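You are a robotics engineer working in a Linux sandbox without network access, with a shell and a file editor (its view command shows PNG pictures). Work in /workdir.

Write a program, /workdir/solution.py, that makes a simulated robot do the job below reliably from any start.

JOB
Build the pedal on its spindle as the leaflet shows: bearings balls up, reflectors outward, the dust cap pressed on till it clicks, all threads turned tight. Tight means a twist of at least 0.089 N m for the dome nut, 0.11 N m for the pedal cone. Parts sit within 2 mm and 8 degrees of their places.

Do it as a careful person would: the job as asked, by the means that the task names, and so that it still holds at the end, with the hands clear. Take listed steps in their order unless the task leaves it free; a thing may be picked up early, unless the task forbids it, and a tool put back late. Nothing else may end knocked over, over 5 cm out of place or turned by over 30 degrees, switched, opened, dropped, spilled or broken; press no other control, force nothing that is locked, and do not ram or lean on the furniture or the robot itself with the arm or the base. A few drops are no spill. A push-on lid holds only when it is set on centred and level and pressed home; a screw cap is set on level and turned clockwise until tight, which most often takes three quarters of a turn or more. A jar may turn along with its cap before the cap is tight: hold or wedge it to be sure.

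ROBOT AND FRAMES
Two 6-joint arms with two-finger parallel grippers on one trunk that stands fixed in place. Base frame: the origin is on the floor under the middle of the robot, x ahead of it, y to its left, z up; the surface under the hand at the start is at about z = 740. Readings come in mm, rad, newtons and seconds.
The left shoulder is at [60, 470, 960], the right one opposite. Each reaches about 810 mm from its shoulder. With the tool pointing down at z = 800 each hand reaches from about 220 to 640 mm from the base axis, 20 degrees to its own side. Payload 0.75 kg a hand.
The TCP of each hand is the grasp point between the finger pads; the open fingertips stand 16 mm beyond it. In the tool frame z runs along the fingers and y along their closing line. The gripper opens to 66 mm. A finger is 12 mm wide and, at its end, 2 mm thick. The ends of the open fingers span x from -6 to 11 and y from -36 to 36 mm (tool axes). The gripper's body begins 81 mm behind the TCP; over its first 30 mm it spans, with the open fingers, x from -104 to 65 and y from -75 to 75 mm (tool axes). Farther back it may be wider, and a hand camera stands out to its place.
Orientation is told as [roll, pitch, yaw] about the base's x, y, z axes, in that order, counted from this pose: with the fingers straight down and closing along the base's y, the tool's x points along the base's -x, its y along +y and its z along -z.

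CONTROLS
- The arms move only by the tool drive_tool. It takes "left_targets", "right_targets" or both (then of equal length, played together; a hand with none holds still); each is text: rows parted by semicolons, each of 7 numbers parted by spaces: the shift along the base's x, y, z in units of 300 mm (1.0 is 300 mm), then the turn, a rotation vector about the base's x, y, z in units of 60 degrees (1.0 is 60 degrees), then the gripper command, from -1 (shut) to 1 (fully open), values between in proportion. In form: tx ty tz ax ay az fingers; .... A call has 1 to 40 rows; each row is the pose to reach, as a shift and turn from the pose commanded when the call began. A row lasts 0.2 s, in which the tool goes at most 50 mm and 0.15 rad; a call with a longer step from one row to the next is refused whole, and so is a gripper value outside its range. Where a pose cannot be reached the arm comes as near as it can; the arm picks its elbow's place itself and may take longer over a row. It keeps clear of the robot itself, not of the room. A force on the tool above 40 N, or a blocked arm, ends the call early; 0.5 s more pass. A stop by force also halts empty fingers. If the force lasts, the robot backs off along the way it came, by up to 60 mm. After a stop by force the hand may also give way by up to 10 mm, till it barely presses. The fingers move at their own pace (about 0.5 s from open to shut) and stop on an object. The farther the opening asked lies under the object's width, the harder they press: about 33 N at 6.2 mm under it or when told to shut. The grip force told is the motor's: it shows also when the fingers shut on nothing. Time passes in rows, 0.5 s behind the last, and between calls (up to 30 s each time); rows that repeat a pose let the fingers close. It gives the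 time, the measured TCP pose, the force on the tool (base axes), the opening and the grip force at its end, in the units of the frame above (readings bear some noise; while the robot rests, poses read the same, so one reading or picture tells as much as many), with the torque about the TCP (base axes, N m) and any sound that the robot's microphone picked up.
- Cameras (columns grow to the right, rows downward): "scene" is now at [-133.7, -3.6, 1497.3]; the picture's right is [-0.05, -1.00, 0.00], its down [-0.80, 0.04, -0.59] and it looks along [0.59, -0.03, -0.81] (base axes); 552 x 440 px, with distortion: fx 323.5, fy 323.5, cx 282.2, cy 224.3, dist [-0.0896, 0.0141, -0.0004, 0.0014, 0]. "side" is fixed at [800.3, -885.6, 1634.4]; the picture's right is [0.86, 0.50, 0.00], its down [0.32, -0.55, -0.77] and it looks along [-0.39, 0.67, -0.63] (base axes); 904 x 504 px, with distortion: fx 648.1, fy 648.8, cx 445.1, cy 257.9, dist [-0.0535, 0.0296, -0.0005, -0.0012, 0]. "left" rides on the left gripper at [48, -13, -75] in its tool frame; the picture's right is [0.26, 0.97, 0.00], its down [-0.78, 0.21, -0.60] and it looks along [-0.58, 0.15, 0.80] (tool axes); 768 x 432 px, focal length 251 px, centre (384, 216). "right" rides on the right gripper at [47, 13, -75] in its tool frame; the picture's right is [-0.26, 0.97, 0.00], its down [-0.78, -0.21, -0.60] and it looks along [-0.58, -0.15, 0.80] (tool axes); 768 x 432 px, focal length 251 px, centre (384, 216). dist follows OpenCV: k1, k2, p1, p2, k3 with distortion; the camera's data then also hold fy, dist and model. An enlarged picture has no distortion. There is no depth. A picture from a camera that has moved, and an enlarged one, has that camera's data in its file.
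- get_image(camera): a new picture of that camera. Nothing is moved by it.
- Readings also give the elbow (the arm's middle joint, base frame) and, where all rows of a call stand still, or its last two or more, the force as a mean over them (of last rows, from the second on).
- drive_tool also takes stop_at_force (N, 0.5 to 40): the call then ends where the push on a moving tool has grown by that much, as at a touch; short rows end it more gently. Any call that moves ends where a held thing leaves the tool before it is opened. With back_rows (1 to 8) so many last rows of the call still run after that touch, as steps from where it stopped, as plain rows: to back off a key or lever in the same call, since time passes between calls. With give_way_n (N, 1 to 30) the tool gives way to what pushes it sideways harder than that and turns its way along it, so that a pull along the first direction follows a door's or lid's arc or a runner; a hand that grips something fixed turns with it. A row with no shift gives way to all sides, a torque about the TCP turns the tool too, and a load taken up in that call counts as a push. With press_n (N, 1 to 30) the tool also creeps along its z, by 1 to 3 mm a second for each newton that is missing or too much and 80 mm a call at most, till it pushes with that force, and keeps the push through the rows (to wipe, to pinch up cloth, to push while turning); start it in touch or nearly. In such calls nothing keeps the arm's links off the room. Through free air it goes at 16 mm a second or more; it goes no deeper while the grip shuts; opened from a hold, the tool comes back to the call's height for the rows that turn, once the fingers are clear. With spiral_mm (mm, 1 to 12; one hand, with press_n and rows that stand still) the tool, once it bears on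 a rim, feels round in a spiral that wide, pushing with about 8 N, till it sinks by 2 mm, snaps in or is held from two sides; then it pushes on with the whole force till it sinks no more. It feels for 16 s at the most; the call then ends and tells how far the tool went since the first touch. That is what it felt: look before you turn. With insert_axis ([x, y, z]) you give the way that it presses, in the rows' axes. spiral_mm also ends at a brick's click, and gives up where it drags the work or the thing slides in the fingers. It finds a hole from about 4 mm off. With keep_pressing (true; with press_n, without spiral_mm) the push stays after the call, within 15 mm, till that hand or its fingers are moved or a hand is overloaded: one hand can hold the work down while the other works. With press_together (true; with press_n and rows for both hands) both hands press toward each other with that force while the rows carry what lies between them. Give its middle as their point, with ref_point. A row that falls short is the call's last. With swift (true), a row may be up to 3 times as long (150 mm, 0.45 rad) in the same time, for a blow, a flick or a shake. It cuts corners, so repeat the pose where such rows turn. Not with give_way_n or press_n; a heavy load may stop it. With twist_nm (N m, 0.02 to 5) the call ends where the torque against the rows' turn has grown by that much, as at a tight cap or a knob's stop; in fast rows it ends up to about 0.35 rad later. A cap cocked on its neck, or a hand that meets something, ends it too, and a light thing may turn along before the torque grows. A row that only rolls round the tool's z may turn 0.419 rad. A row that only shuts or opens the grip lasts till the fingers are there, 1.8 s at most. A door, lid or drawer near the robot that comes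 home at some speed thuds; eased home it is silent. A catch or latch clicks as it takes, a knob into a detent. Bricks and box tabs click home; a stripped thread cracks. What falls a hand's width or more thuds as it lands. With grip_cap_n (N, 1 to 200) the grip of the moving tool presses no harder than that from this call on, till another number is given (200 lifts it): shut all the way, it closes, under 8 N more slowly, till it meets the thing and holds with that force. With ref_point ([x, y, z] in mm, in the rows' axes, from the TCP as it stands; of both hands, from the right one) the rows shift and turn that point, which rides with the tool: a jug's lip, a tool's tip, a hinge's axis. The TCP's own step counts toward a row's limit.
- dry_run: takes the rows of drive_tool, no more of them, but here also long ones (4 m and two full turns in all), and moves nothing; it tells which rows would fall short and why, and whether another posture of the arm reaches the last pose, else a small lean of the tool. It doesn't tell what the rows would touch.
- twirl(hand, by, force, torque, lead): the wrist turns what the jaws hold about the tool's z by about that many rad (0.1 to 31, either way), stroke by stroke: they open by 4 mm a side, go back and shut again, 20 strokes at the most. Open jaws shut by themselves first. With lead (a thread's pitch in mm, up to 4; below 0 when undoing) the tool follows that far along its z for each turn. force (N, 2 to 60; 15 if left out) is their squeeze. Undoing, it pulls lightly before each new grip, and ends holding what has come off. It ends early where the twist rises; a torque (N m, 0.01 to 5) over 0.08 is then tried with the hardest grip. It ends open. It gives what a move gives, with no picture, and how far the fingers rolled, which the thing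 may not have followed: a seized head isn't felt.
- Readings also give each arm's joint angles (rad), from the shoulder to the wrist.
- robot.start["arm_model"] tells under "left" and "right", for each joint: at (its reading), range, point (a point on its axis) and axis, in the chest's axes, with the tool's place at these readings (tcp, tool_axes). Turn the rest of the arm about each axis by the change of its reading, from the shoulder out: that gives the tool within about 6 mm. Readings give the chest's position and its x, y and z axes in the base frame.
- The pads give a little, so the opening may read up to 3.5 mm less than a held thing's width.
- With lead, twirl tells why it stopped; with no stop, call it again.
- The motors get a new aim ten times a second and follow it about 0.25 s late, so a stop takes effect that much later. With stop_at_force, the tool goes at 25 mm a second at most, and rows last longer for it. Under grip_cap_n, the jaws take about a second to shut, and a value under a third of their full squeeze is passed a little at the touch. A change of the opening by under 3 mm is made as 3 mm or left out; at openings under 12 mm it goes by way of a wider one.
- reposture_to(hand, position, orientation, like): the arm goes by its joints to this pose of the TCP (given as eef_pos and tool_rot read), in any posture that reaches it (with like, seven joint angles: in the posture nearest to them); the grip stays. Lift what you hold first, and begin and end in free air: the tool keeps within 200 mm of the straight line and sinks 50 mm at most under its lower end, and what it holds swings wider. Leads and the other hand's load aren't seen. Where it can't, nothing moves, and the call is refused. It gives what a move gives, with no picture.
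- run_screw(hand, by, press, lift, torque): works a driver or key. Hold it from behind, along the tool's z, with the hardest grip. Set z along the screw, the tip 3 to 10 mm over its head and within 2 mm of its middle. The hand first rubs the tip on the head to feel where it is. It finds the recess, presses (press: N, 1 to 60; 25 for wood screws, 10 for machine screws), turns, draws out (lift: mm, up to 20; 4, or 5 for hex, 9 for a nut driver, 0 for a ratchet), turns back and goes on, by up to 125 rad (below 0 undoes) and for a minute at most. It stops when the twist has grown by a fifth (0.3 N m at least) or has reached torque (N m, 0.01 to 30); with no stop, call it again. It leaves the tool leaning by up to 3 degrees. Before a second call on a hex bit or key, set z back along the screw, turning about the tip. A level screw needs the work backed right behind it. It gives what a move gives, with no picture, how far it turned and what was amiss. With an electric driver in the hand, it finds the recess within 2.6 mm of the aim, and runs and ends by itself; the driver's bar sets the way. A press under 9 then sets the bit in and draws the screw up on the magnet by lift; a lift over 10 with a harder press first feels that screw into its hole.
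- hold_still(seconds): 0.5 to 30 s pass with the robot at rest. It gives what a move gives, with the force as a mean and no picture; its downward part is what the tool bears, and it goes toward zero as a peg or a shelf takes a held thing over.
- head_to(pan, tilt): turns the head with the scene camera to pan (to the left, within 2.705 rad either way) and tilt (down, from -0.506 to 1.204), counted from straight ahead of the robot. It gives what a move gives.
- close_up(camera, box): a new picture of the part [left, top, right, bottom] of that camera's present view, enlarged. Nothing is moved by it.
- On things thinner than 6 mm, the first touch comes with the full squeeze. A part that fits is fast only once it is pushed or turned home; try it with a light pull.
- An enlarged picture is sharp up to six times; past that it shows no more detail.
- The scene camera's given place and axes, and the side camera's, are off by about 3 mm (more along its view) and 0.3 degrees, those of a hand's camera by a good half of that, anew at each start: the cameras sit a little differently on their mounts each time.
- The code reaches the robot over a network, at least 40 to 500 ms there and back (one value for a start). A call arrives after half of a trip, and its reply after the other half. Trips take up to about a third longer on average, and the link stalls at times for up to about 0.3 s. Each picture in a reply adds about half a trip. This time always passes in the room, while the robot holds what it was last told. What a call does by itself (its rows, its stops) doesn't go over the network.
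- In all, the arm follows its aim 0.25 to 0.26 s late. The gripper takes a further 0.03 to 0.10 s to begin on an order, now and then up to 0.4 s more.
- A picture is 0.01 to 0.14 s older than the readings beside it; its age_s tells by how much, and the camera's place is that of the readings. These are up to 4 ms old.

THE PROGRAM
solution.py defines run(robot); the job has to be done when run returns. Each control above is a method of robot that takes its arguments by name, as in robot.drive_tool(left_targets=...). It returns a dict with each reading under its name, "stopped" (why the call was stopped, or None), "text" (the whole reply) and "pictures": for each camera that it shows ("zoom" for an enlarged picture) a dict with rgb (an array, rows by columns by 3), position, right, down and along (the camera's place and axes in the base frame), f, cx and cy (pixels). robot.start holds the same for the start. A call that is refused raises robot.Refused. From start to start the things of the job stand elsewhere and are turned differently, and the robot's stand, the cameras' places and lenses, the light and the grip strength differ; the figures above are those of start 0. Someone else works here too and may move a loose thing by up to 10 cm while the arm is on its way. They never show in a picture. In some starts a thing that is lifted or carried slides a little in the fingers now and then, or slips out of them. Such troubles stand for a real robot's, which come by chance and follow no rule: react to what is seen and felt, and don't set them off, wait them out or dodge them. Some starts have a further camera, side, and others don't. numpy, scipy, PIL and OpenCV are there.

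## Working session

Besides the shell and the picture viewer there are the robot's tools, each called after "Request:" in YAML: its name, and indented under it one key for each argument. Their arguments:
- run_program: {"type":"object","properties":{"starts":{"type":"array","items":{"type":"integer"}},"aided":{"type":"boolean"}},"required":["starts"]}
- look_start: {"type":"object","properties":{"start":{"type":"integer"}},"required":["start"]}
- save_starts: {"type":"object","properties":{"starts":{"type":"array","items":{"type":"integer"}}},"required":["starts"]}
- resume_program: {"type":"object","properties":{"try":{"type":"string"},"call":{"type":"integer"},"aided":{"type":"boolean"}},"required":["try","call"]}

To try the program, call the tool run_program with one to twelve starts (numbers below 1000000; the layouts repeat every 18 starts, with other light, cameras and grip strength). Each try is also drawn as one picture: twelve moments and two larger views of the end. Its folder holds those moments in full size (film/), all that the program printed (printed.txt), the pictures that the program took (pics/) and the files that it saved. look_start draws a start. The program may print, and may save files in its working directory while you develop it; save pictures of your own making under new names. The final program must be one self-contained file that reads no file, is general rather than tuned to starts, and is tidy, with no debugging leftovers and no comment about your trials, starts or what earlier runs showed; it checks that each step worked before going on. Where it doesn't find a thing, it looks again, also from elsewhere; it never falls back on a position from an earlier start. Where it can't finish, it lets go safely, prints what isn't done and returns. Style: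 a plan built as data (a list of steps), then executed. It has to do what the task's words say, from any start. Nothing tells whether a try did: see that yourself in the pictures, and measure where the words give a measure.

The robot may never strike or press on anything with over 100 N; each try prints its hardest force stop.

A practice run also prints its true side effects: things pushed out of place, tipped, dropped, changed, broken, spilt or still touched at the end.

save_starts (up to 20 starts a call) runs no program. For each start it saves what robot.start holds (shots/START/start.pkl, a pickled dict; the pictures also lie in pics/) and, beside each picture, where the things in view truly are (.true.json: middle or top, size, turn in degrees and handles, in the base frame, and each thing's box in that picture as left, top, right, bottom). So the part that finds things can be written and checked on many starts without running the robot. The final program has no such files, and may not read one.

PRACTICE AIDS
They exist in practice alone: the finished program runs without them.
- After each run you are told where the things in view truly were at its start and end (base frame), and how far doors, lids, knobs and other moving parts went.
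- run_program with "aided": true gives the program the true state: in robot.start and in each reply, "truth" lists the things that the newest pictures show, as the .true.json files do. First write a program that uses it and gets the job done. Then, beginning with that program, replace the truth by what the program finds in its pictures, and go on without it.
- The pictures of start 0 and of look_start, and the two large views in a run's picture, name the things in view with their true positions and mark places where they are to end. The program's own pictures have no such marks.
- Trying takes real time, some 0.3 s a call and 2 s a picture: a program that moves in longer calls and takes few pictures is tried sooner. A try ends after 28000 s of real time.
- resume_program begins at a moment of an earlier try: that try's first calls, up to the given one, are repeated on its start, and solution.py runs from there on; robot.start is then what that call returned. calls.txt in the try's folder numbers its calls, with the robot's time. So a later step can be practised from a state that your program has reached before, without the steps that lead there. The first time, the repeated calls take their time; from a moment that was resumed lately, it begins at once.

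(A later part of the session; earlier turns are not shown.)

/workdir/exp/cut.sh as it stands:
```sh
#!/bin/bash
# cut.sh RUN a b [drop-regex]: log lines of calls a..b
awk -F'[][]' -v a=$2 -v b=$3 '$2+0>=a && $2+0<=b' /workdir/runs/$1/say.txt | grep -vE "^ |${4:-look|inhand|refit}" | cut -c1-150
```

```bash
cd /workdir && exp/cut.sh 037_start8 0 9999 "look|inhand|refit (outer|dome)|fingers|settle|travel|roll -|roll 5.2. q6 2.[56]|glide.*[0-9]\] [0-9.]*$" | tail -120
```

```text
[988]   refit bearing 0.00 [0.0 0.0 0.0 0.0 0.0 0.0]
[988]   refit bearing 0.69 [0.1 0.7 1.1 0.2 -0.8 0.0]
[988]   refit bearing 0.62 [-0.3 0.3 -0.9 -0.0 -0.5 0.0]
[988]   SEATED 4.1 from 7 bearing 0.69 [0.1 0.7 4.1 0.2 -0.8 0.0] TRUE [1 1 120] tilt 7 yaw 29
[997]   glide [-0.7 1.0 1.3 0.2 -0.2 0.1] F [0 2 12] 13.5 push 0 z 122.6
[998]   glide [-0.7 0.8 -3.9 0.2 -0.2 0.1] F [3 3 16] 13.5 push 0 z 122.6
[999]   glide [-0.6 0.9 -3.9 0.1 -0.0 0.1] F [-4 -7 16] 13.5 push 4 z 122.6
[1000]   glide [-0.4 1.2 -2.3 0.1 -0.0 0.1] F [4 5 21] 13.5 push 9 z 121.0
[1001]   glide [-0.4 0.9 -1.6 0.1 -0.0 0.1] F [5 6 25] 13.5 push 12 z 120.3
[1002]   glide [-0.3 0.8 -1.5 0.1 -0.0 0.1] F [6 8 33] 13.3 push 21 z 120.2
[1002]   NOTE pushed [-0.3 0.8 -0.5 0.1 -0.0 0.1] [6 8 33]
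[1006]   refit bearing 0.00 [0.0 0.0 0.0 0.0 0.0 0.0]
[1006]   refit bearing 0.83 [-0.3 0.1 -1.5 -1.0 -0.1 0.0]
[1006]   SEATED 1.6 from 3 bearing 0.83 [-0.3 0.1 1.5 -1.0 -0.1 0.0] TRUE [0 1 117] tilt 0 yaw 29
[1006] ===== 14  real 70 cpu 3
[1006] PLAN cone: right w21.4 pitch0 pick lean0 az-15 put lean0 az178 at [311 12 859] final=True cost 0.1 cpu 0.1
[1009]   refit cone 0.71 [1.0 0.5 0.0 -0.0 0.1 0.0]
[1012]   refit cone 0.67 [-0.0 0.0 -0.1 -0.0 0.1 0.0]
[1015]   refit cone 0.70 [0.0 0.0 -0.1 -0.0 -0.0 0.0]
[1036]   >> off seat [-2.0 -3.0 25.4 -0.1 -0.7 0.0] gates [9.8] TRUE [-2 -2 148] tilt 1 yaw 43
[1053]   >> off seat [-0.2 0.1 5.4 1.1 0.3 -0.0] gates [9.8] TRUE [0 0 129] tilt 0 yaw 39
[1070]   >> off seat [-0.2 -0.2 5.7 -0.0 0.2 -0.0] gates [9.8] TRUE [0 0 129] tilt 0 yaw 36
[1087]   >> off seat [-0.1 -0.1 5.8 0.3 0.3 0.1] gates [9.8] TRUE [0 0 129] tilt 0 yaw 35
[1104]   >> off seat [-0.3 -0.1 5.7 0.2 0.4 0.1] gates [9.8] TRUE [0 0 129] tilt 0 yaw 35
[1106]   >> off seat [-0.5 -0.0 5.4 0.6 0.8 0.2] gates [9.8] TRUE [0 0 129] tilt 0 yaw 35
[1108]   roll 4.60 q6 2.583 tw -0.02 19.8 
[1112]   refit cone 0.75 [0.0 -0.1 0.8 -0.0 0.0 0.0]
[1129]   roll 4.13 q6 2.577 tw 0.03 19.5 
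[1133]   refit cone 0.74 [-0.2 -0.1 0.6 0.1 0.0 -0.0]
[1150]   roll 4.10 q6 2.577 tw 0.02 20.3 
[1154]   refit cone 0.74 [-0.1 -0.2 0.6 0.0 0.1 0.0]
[1171]   roll 4.42 q6 2.582 tw -0.00 19.5 
[1175]   refit cone 0.75 [-0.1 -0.4 0.6 0.0 -0.1 -0.0]
[1192]   roll 4.20 q6 2.580 tw 0.01 20.3 
[1196]   refit cone 0.73 [-0.3 -0.4 1.1 -0.3 0.1 -0.0]
[1213]   roll 4.36 q6 2.580 tw 0.03 19.8 
[1217]   refit cone 0.06 [-0.3 0.1 0.3 -0.0 -0.1 0.0]
[1217] TROUBLE the cone came off its thread
[1217] Traceback (most recent call last):
<run_path>.Trouble: the cone came off its thread
```

```bash
cd /workdir && ls && ls runs | tail -20 && wc -l src/*.py
```

```text
build.sh
ed.py
exp
pics
runs
shots
solution.py
src
start0
tools_mont.py
up.py
v
023_start10
023_start8
024_start0
025_start10
026_start0
027_start10
028_start0
028_start10
028_start8
029_start0
029_start10
029_start8
030_start8
031_start8
032_start8
033_start8
034_start8
035_start8
036_start8
037_start8
   126 src/10_geometry.py
   233 src/20_shape.py
   239 src/25_models.py
   271 src/30_fit.py
   353 src/40_arm.py
   130 src/45_finding.py
   153 src/50_bench.py
   225 src/60_planning.py
   330 src/70_skills.py
    64 src/80_plan.py
  2124 total
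```

```bash
cd /workdir && cat src/70_skills.py src/80_plan.py
```

```text
# ---------------------------------------------------------------- handling parts

HARDEST_PUSH = 27.0     # N
STROKE_END = 2.6        # the wrist turns threads between this angle and its opposite


class Worker:
    """Carries out moves, looking as it goes."""

    def __init__(self, bench):
        self.bench, self.robot = bench, bench.robot
        self.arm = bench.arms[0]
        self.seat = None        # of the part in hand, as last seen

    def travel(self, goal):
        """A quick move to the goal by the lowest way that keeps clear of everything."""
        arm, room = self.arm, Room(self.bench)
        ends, routes = (arm.hand, goal), []

        def margin(q):
            hand = arm.linkage.real(arm.linkage.forward(q))
            wanted = min(20, *(0.4 * norm(difference(hand, end) * [1, 1, 0.5, 80, 80, 80]) for end in ends))
            return min(room.gaps(hand, max(arm.gap, arm.opening), arm.load)) - wanted

        for level, inward in itertools.product(np.r_[0, min(end[2, 3] for end in ends) + 20:1030:25], (0, 60)):
            vias = [shifted(end, (-inward * (end[0, 3] > 380), 0, max(0, level - end[2, 3]))) for end in ends]
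            path = arm.route(*[via for via, end in zip(vias, ends) if norm(via - end) > 1], goal)
            routes.append((min(map(margin, path[:-2]), default=0), path))
            if routes[-1][0] >= 0:
                break
        expect(arm.follow(max(routes, key=lambda route: route[0])[1]))

    def park(self):
        if norm(self.arm.hand - self.arm.home) > 60:
            self.travel(self.arm.home)
        self.arm.go_home()

    def use(self, arm):
        if arm is not self.arm:
            self.park()
            arm.go_home()
        self.arm = arm

    def approach(self, part, plan):
        """Brings a hand before the part, and plans anew until the part lies as the plan took it to."""
        for _ in range(4):
            move, planned = plan(), part.corners
            self.use(move.arm)
            self.arm.opening = move.opening + 12
            self.travel(part.pose @ move.hold @ pose((0, 0, -65)))
            self.bench.study(self.arm, part, afresh=True)
            if KDTree(planned).query(part.corners)[0].max() < 4 and norm(planned - part.corners, axis=1).max() < 8:
                return move
        raise Trouble(f"the {part.name} could not be made out")

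    def grasp(self, part, move):
        arm = self.arm
        arm.opening = move.opening
        for back in (20, 0):
            expect(arm.glide(part.pose @ move.hold @ pose((0, 0, -back - 2)), 10))
            self.bench.study(arm, part, afresh=False)
            arm.settle(part.pose @ move.hold @ pose((0, 0, -back)), across=1.5 if back else 0.8, up=4 if back else 0.3 + 0.25 * move.grip.slack, tilt=2 if back else 1.2)
        arm.set_fingers(move.grip.width - part.kind.squeeze)
        if not -3.5 < arm.gap - move.grip.width < 1.5 or arm.read("gripper_force") < 4:
            raise Trouble(f"the fingers missed the {part.name}")

    def pick(self, part, move):
        self.grasp(part, move)
        arm = self.arm
        held = inverse(arm.hand) @ part.pose @ pose(move.grip.point, move.hold[:3, :3])
        held = pose(held[:3, 3] * (1, 0, 1), swung(held, 1, (0, 1, 0))[:3, :3]) @ inverse(pose(move.grip.point, move.hold[:3, :3]))
        arm.part, arm.load = part, part.moved(held)
        expect(arm.glide(raised(arm.hand, 30), 5))
        self.check_load(move)

    def check_load(self, move, sight=None):
        """Finds how the part sits between the fingers. They keep it centred, but it may slide and tip."""
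        arm, load = self.arm, self.arm.load
        if arm.gap < move.grip.width - 3.5 or arm.read("gripper_force") < 3:
            raise Trouble(f"the {load.name} left the fingers")
        picture = sight.pictures[-1] if sight else arm.picture(carry(arm.hand, load.surroundings(8)))
        pinch = carry(load.pose, move.grip.point)
        play = np.diag(np.array([1.0, 0.25, 1.0, 3 * DEG, 3 * DEG, 1 * DEG]) ** 2)
        for doubtful in (1, 9):
            body = load.moved(spread=doubtful * doubt_at(play, load.place - pinch))
            if settle_on(Sight([picture], arm.mount), [body], body, fingers_at(arm.gap)) > 0.5:
                break
        if body.support < 0.35:
            raise Trouble(f"the {load.name} does not sit right in the fingers")
        load.pose, load.support = body.pose, body.support

    def release(self, move, opening=None):
        arm = self.arm
        if arm.part:
            arm.part.pose, arm.part.spread = arm.hand @ arm.load.pose, doubt(2, 2, 3, 3)
        arm.part = arm.load = None
        arm.set_fingers(opening or move.opening)

    def withdraw(self, distance=45):
        expect(self.arm.glide(self.arm.hand @ pose((0, 0, -distance)), 9))

    def put_down(self, part, move):
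        arm, bench = self.arm, self.bench
        self.travel(raised(move.goal @ inverse(arm.load.pose), 25))
        bench.look(arm, bench.landmark_near(move.goal[:3, 3]))
        self.check_load(move)
        arm.settle(raised(move.goal @ inverse(arm.load.pose), 12), across=3, up=2, tilt=1.5)
        expect(arm.glide(move.goal @ inverse(arm.load.pose), 3, free=False))
        self.release(move)
        self.withdraw(65)
        part.pose = bench.ground.rested(part.shape, swung(move.goal, 2, UP)[:3, :3], part.middle[None])[0]
        part.spread, part.perches = doubt(5, 0, 0, 5 * bool(part.kind.period)), []
        bench.study(arm, part, afresh=True)

    def tow(self, move):
        """Slides the jig along the table by its collar."""
        bench, jig = self.bench, self.bench.jig
        self.grasp(jig, self.approach(jig, lambda: move))
        arm = self.arm
        start, hold = arm.hand, inverse(jig.pose) @ arm.hand
        for _ in range(2):
            way = (move.goal @ hold - arm.hand)[:3, 3] * (1, 1, 0)
            if norm(way) > 8 and arm.gap > move.grip.width - 1:
                goal = pose([*(arm.hand[:2, 3] + unit(way)[:2] * min(50, norm(way))), start[2, 3]], start[:3, :3])
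                arm.glide(goal, 9, free=False, push=10 * unit(way) + 4 * UP)
        self.release(move)
        moved = arm.hand @ inverse(hold)
        jig.pose = upright(*moved[:2, 3], TABLE, yaw_of(moved))
        self.withdraw(100)
        self.park()
        bench.seek_jig()

    def inspect(self, move, step):
        """Looks at the held part and at what it goes on."""
        arm, bench = self.arm, self.bench
        held = arm.load.moved(arm.hand @ arm.load.pose)
        sight = bench.look(arm, bench.jig, np.vstack([held.surroundings(6), around(held.place - 8 * UP, 20)]))
        self.check_load(move, sight)
        guide, self.seat = bench.guide(step), move.goal
        if guide is not bench.jig:
            nominal = bench.jig.pose @ guide.seat
            last, guide.pose = guide.pose, nominal
            seen = bench.refit(sight, guide, doubt(0.5, 0.15, 0.2, 2))
            guide.pose = seen.pose if seen.support > 0.5 else last
            self.seat = guide.pose @ inverse(nominal) @ move.goal

    @property
    def offset(self):
        """How far the held part is from its seat."""
        return (self.arm.hand @ self.arm.load.pose - self.seat)[:3, 3]

    def line_up(self, move, step, height, aim):
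        """Hovers just over this height above the seat, until a look confirms the aim."""
        arm = self.arm
        for again in range(4):
            above = arm.swung_up(raised(self.seat, height) @ inverse(arm.load.pose), arm.load.place, 3)
            if norm(arm.miss(above, arm.load.place)[:3]) > 4:
                expect(arm.glide(raised(above, 0.5)))
            if arm.settle(above, arm.load.place, aim * (1 + 0.3 * again), up=1.5) and again:
                break
            self.inspect(move, step)

    def lowest(self, move):
        """How near to its seat the held part can be taken before the hand meets something."""
        hand, room = self.seat @ inverse(self.arm.load.pose), Room(self.bench)
        return next((level for level in np.arange(0, 22, 0.5) if np.all(np.array(room.gaps(raised(hand, level), move.grip.width)) > (0.3, 5))), 22)

    def backs_off(self):
        """Lifts the held part a little, and tells whether it came; a tight fit does not."""
        start = self.arm.hand
        expect(self.arm.glide(raised(start, 6), free=False))
        return (self.arm.hand - start)[2, 3] > 2.5

    def pass_gate(self, move, step, gate):
        """Takes the held part down past an edge on which it could catch. Tells whether the hand can take it farther."""
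        arm, height = self.arm, gate.z - step.z
        for _ in range(10):
            self.line_up(move, step, height, gate.aim)
            if self.lowest(move) > height:
                return False
            arm.dip(arm.load.place, self.offset[2] - height + min(4.5, height))
            self.inspect(move, step)
            if norm(self.offset[:2]) < 1.8 and (self.offset[2] < height - 2.2 or step.kind.threaded):
                return True
            if not self.backs_off():
                return False
        raise Trouble(f"the {step.kind.name} would not go on")

    def descend(self, move, step, level):
        """Lowers the held part to this height, in stages too short to strip it from the fingers. Tells whether it got there."""
        arm, stuck = self.arm, 0
        for _ in range(25):
            if self.offset[2] < level + 1.2 or stuck > 1:
                break
            stage = max(self.offset[2] - 11, level - 0.7)
            expect(arm.glide(raised(self.seat, stage) @ inverse(arm.load.pose), 4, free=False, push=-1.5 * UP))
            if self.offset[2] > stage + 5:
                stuck = 0 if self.backs_off() else stuck + 1
                self.inspect(move, step)
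            elif stage < level:
                break
        return self.offset[2] < level + 5

    def engage(self, move, step):
        """Brings the held part's hole over the spindle or stud, and on to it. Tells whether the hand can take it farther."""
        self.travel(raised(move.goal, step.depth + 22) @ inverse(self.arm.load.pose))
        self.inspect(move, step)
        for gate in step.gates:
            level = gate.z - step.z + 7
            if gate is not step.gates[0] and self.offset[2] > level + 6:
                if not self.descend(move, step, level):
                    return False
                self.inspect(move, step)
            if not self.pass_gate(move, step, gate):
                return False
        return True

    def push_down(self, goal):
        """Takes the hand straight down to the goal, pushing the harder the more it is held up, and ends with a firm push."""
        arm, force = self.arm, 0.0
        for _ in range(40):
            height = (arm.hand - goal)[2, 3]
            stage = max(height - min(9, HARDEST_PUSH + 4 - force), -1)
            arm.glide(raised(goal, stage), 4, free=False, push=-min(force + 6 * (height < 1), HARDEST_PUSH) * UP)
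            reached = (arm.hand - goal)[2, 3]
            if height < 1 or force == HARDEST_PUSH and reached > height - 0.3:
                return
            force = np.clip(force + np.clip(0.7 * (reached - stage - 0.5), -5, 5) + 2 * (stage < 0), 0, HARDEST_PUSH)

    def tamp(self, part, height):
        """Presses a part home with the fingertips, from this height over its seat."""
        move = Planner(self.bench, part).tamping(self.seat, self.arm)
        goal, tip = move.goal @ move.hold, carry(inverse(move.hold), move.grip.point)
        self.use(move.arm)
        arm = self.arm
        arm.opening = move.opening + 6
        if norm(arm.miss(goal, tip) * [1, 1, 0, 30, 30, 30]) > 5:
            self.travel(raised(goal, height + 25))
            self.bench.look(arm, self.bench.jig)
        expect(arm.glide(raised(goal, height + 5)))
        self.bench.look(arm, self.bench.jig, around(carry(arm.hand, tip), 25))
        arm.settle(raised(goal, height + 5), tip, across=0.7, up=2)
        arm.set_fingers(move.grip.width)
        self.push_down(goal)
        expect(arm.glide(raised(arm.hand, 6), free=False, opening=move.opening + 12))
        self.withdraw(20)

    def unseated(self, part, height):
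        """Looks how far the part is from its seat; it may have stayed this high above it."""
        bench, fits = self.bench, []
        part.pose = raised(self.seat, height / 2)
        sight = bench.look(self.arm, bench.jig, part.surroundings(10 + height / 2))
        for level in np.arange(0, height + 1.5, 3):
            part.pose = raised(self.seat, level)
            fits.append(bench.refit(sight, part, doubt(0.5, 1.5, 2, 4 * bool(part.kind.period)), 4 if part.kind is NUT else 1))
        part.adopt(max(fits, key=lambda body: body.support))
        miss = difference(part.pose, self.seat)
        return norm(miss[:5] * [0.6, 0.6, 1, 12, 12]) if part.support > 0.4 else np.inf

    def fix(self, part, move):
        part.pose, part.seat = move.goal, inverse(self.bench.jig.pose) @ move.goal

    def slip_on(self, part, move, step):
        if self.engage(move, step):
            self.descend(move, step, self.lowest(move))
        height = max(self.offset[2], 0)
        self.release(move)
        if height < part.kind.drop + 8:
            self.withdraw(25)
            if self.unseated(part, height) < 1.0:
                return self.fix(part, move)
        for _ in range(2):
            self.tamp(part, height)
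            if self.unseated(part, 3) < 1.8:
                return self.fix(part, move)
        raise Trouble(f"the {part.name} is not in its seat")

    def regrip(self, part, move):
        """Lets a threaded part go, turns the wrist back and takes the part again."""
        arm, bench = self.arm, self.bench
        self.release(move, 2 * part.kind.radius + 5.5)
        expect(arm.roll(-SIXTH * ((arm.q[5] + STROKE_END + 0.1) // SIXTH)))
        part.pose = upright(*self.seat[:2, 3], part.place[2], yaw_of(part.pose))
        seen = bench.refit(bench.look(arm, bench.jig, part.surroundings(10)), part, doubt(0.7, 1, 1, 5 * bool(part.kind.period)), 3 if part.kind.period else 1)
        if seen.support < FOUND:
            raise Trouble(f"the {part.name} came off its thread")
        part.pose = upright(*seen.place, yaw_of(seen.pose))
        turns = np.arange(0, WHOLE, part.kind.period or DEG)
        arm.settle(min((part.pose @ upright(0, 0, 0, yaw) @ move.hold for yaw in turns), key=lambda hand: norm(hand - arm.hand)), across=0.6, up=0.7)
        arm.set_fingers(move.grip.width - (4 if part.kind.period else 9))
        arm.part, arm.load = part, part.moved(inverse(arm.hand) @ part.pose)

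    def stroke(self):
        """Turns the held part as far as the wrist goes, slowly if it is near its seat. Tells whether it met resistance."""
        arm, pace = self.arm, 0.04 if self.offset[2] < 2 else 0.3
        arm.set_fingers(arm.opening, bearing=6)
        while arm.q[5] < STROKE_END - 0.1:
            angle = min(STROKE_END - arm.q[5], 39 * pace)
            if arm.roll(angle, pace, THREAD_PITCH * angle / WHOLE, twist_nm=0.07) or arm.twist > 0.13:
                return True
        return False

    def tighten(self, twist):
        """Turns on in small steps with the hardest grip, and tells whether the wrist then bears this twist."""
        arm, felt = self.arm, [0.0]
        arm.set_fingers(0, bearing=8)
        for _ in range(25):
            arm.roll(0.008)
            felt.append(arm.twist)
            if np.mean(felt[-2:]) > twist:
                return True
        return False

    def screw_on(self, part, move, step):
        self.engage(move, step)
        for _ in range(20):
            if abs(self.arm.gap + 1 - move.grip.width) < 1.3 and self.stroke() and self.offset[2] < 3 and self.tighten(step.twist):
                break
            self.regrip(part, move)
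        else:
            raise Trouble(f"the {part.name} would not turn tight")
        self.release(move, 2 * part.kind.radius + 5.5)
        self.withdraw(25)
        if self.unseated(part, 0) > 1.8:
            raise Trouble(f"the {part.name} is not in its seat")
        self.fix(part, move)

    def press_on(self, part, move, step):
        self.slip_on(part, move, step)

# ---------------------------------------------------------------- the plan

@dataclass
class Gate:
    """An edge that a part must pass on its way down."""
    z: float                # above the table
    aim: float              # how near the part must be aimed there


@dataclass
class Step:
    title: str
    kind: Kind
    action: object
    x: float                # the part's seat on the jig: along it,
    z: float                # and above the table
    gates: list
    guide: Kind = JIG       # what it goes on
    twist: float = 0.0      # N m

    @property
    def depth(self):
        return self.gates[0].z - self.z

    @property
    def seat(self):
        return upright(self.x, 0, self.z, HALF * (self.x < 0))


SPINDLE, SHOULDER, LIPS = Gate(129.0, 0.6), Gate(115.5, 0.3), Gate(46.7, 0.5)
STUD, SLOT, CUP = Gate(122.6, 0.4), Gate(111.0, 0.3), Gate(119.0, 0.3)
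PLAN = [
    Step("seal", SEAL, Worker.slip_on, 0, 33.7, [SPINDLE, SHOULDER]),
    Step("inner bearing", BEARING, Worker.slip_on, 0, 36.7, [SPINDLE, SHOULDER]),
    Step("studded plate", STUDDED_PLATE, Worker.slip_on, 0, 42.0, [SPINDLE, SHOULDER, LIPS]),
    Step("barrel", BARREL, Worker.slip_on, 0, 45.0, [SPINDLE, SHOULDER]),
    Step("first tread block", BLOCK, Worker.slip_on, 32.0, 45.0, [STUD], STUDDED_PLATE),
    Step("second tread block", BLOCK, Worker.slip_on, -32.0, 45.0, [STUD], STUDDED_PLATE),
    Step("first reflector", REFLECTOR, Worker.slip_on, 41.3, 51.0, [SLOT], BLOCK),
    Step("second reflector", REFLECTOR, Worker.slip_on, -41.3, 51.0, [SLOT], BLOCK),
    Step("outer plate", OUTER_PLATE, Worker.slip_on, 0, 111.0, [SPINDLE, STUD], STUDDED_PLATE),
    Step("first washer", WASHER, Worker.slip_on, 32.0, 114.0, [STUD], OUTER_PLATE),
    Step("second washer", WASHER, Worker.slip_on, -32.0, 114.0, [STUD], OUTER_PLATE),
    Step("first dome nut", NUT, Worker.screw_on, 32.0, 115.6, [STUD], OUTER_PLATE, 0.21),
    Step("second dome nut", NUT, Worker.screw_on, -32.0, 115.6, [STUD], OUTER_PLATE, 0.21),
    Step("outer bearing", BEARING, Worker.slip_on, 0, 114.0, [SPINDLE, CUP]),
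    Step("cone", CONE, Worker.screw_on, 0, 119.2, [SPINDLE], twist=0.24),
    Step("dust cap", CAP, Worker.press_on, 0, 114.0, [SPINDLE]),
]


def carry_out(worker, step):
    bench = worker.bench
    part = next(part for part in bench.parts if part.kind is step.kind and part.seat is None)
    for _ in range(4):
        move = worker.approach(part, lambda: Planner(bench, part).next_move(bench.jig.pose @ step.seat, step.depth))
        worker.pick(part, move)
        if move.final:
            return step.action(worker, part, move, step)
        worker.put_down(part, move)


def run(robot):
    pass
```

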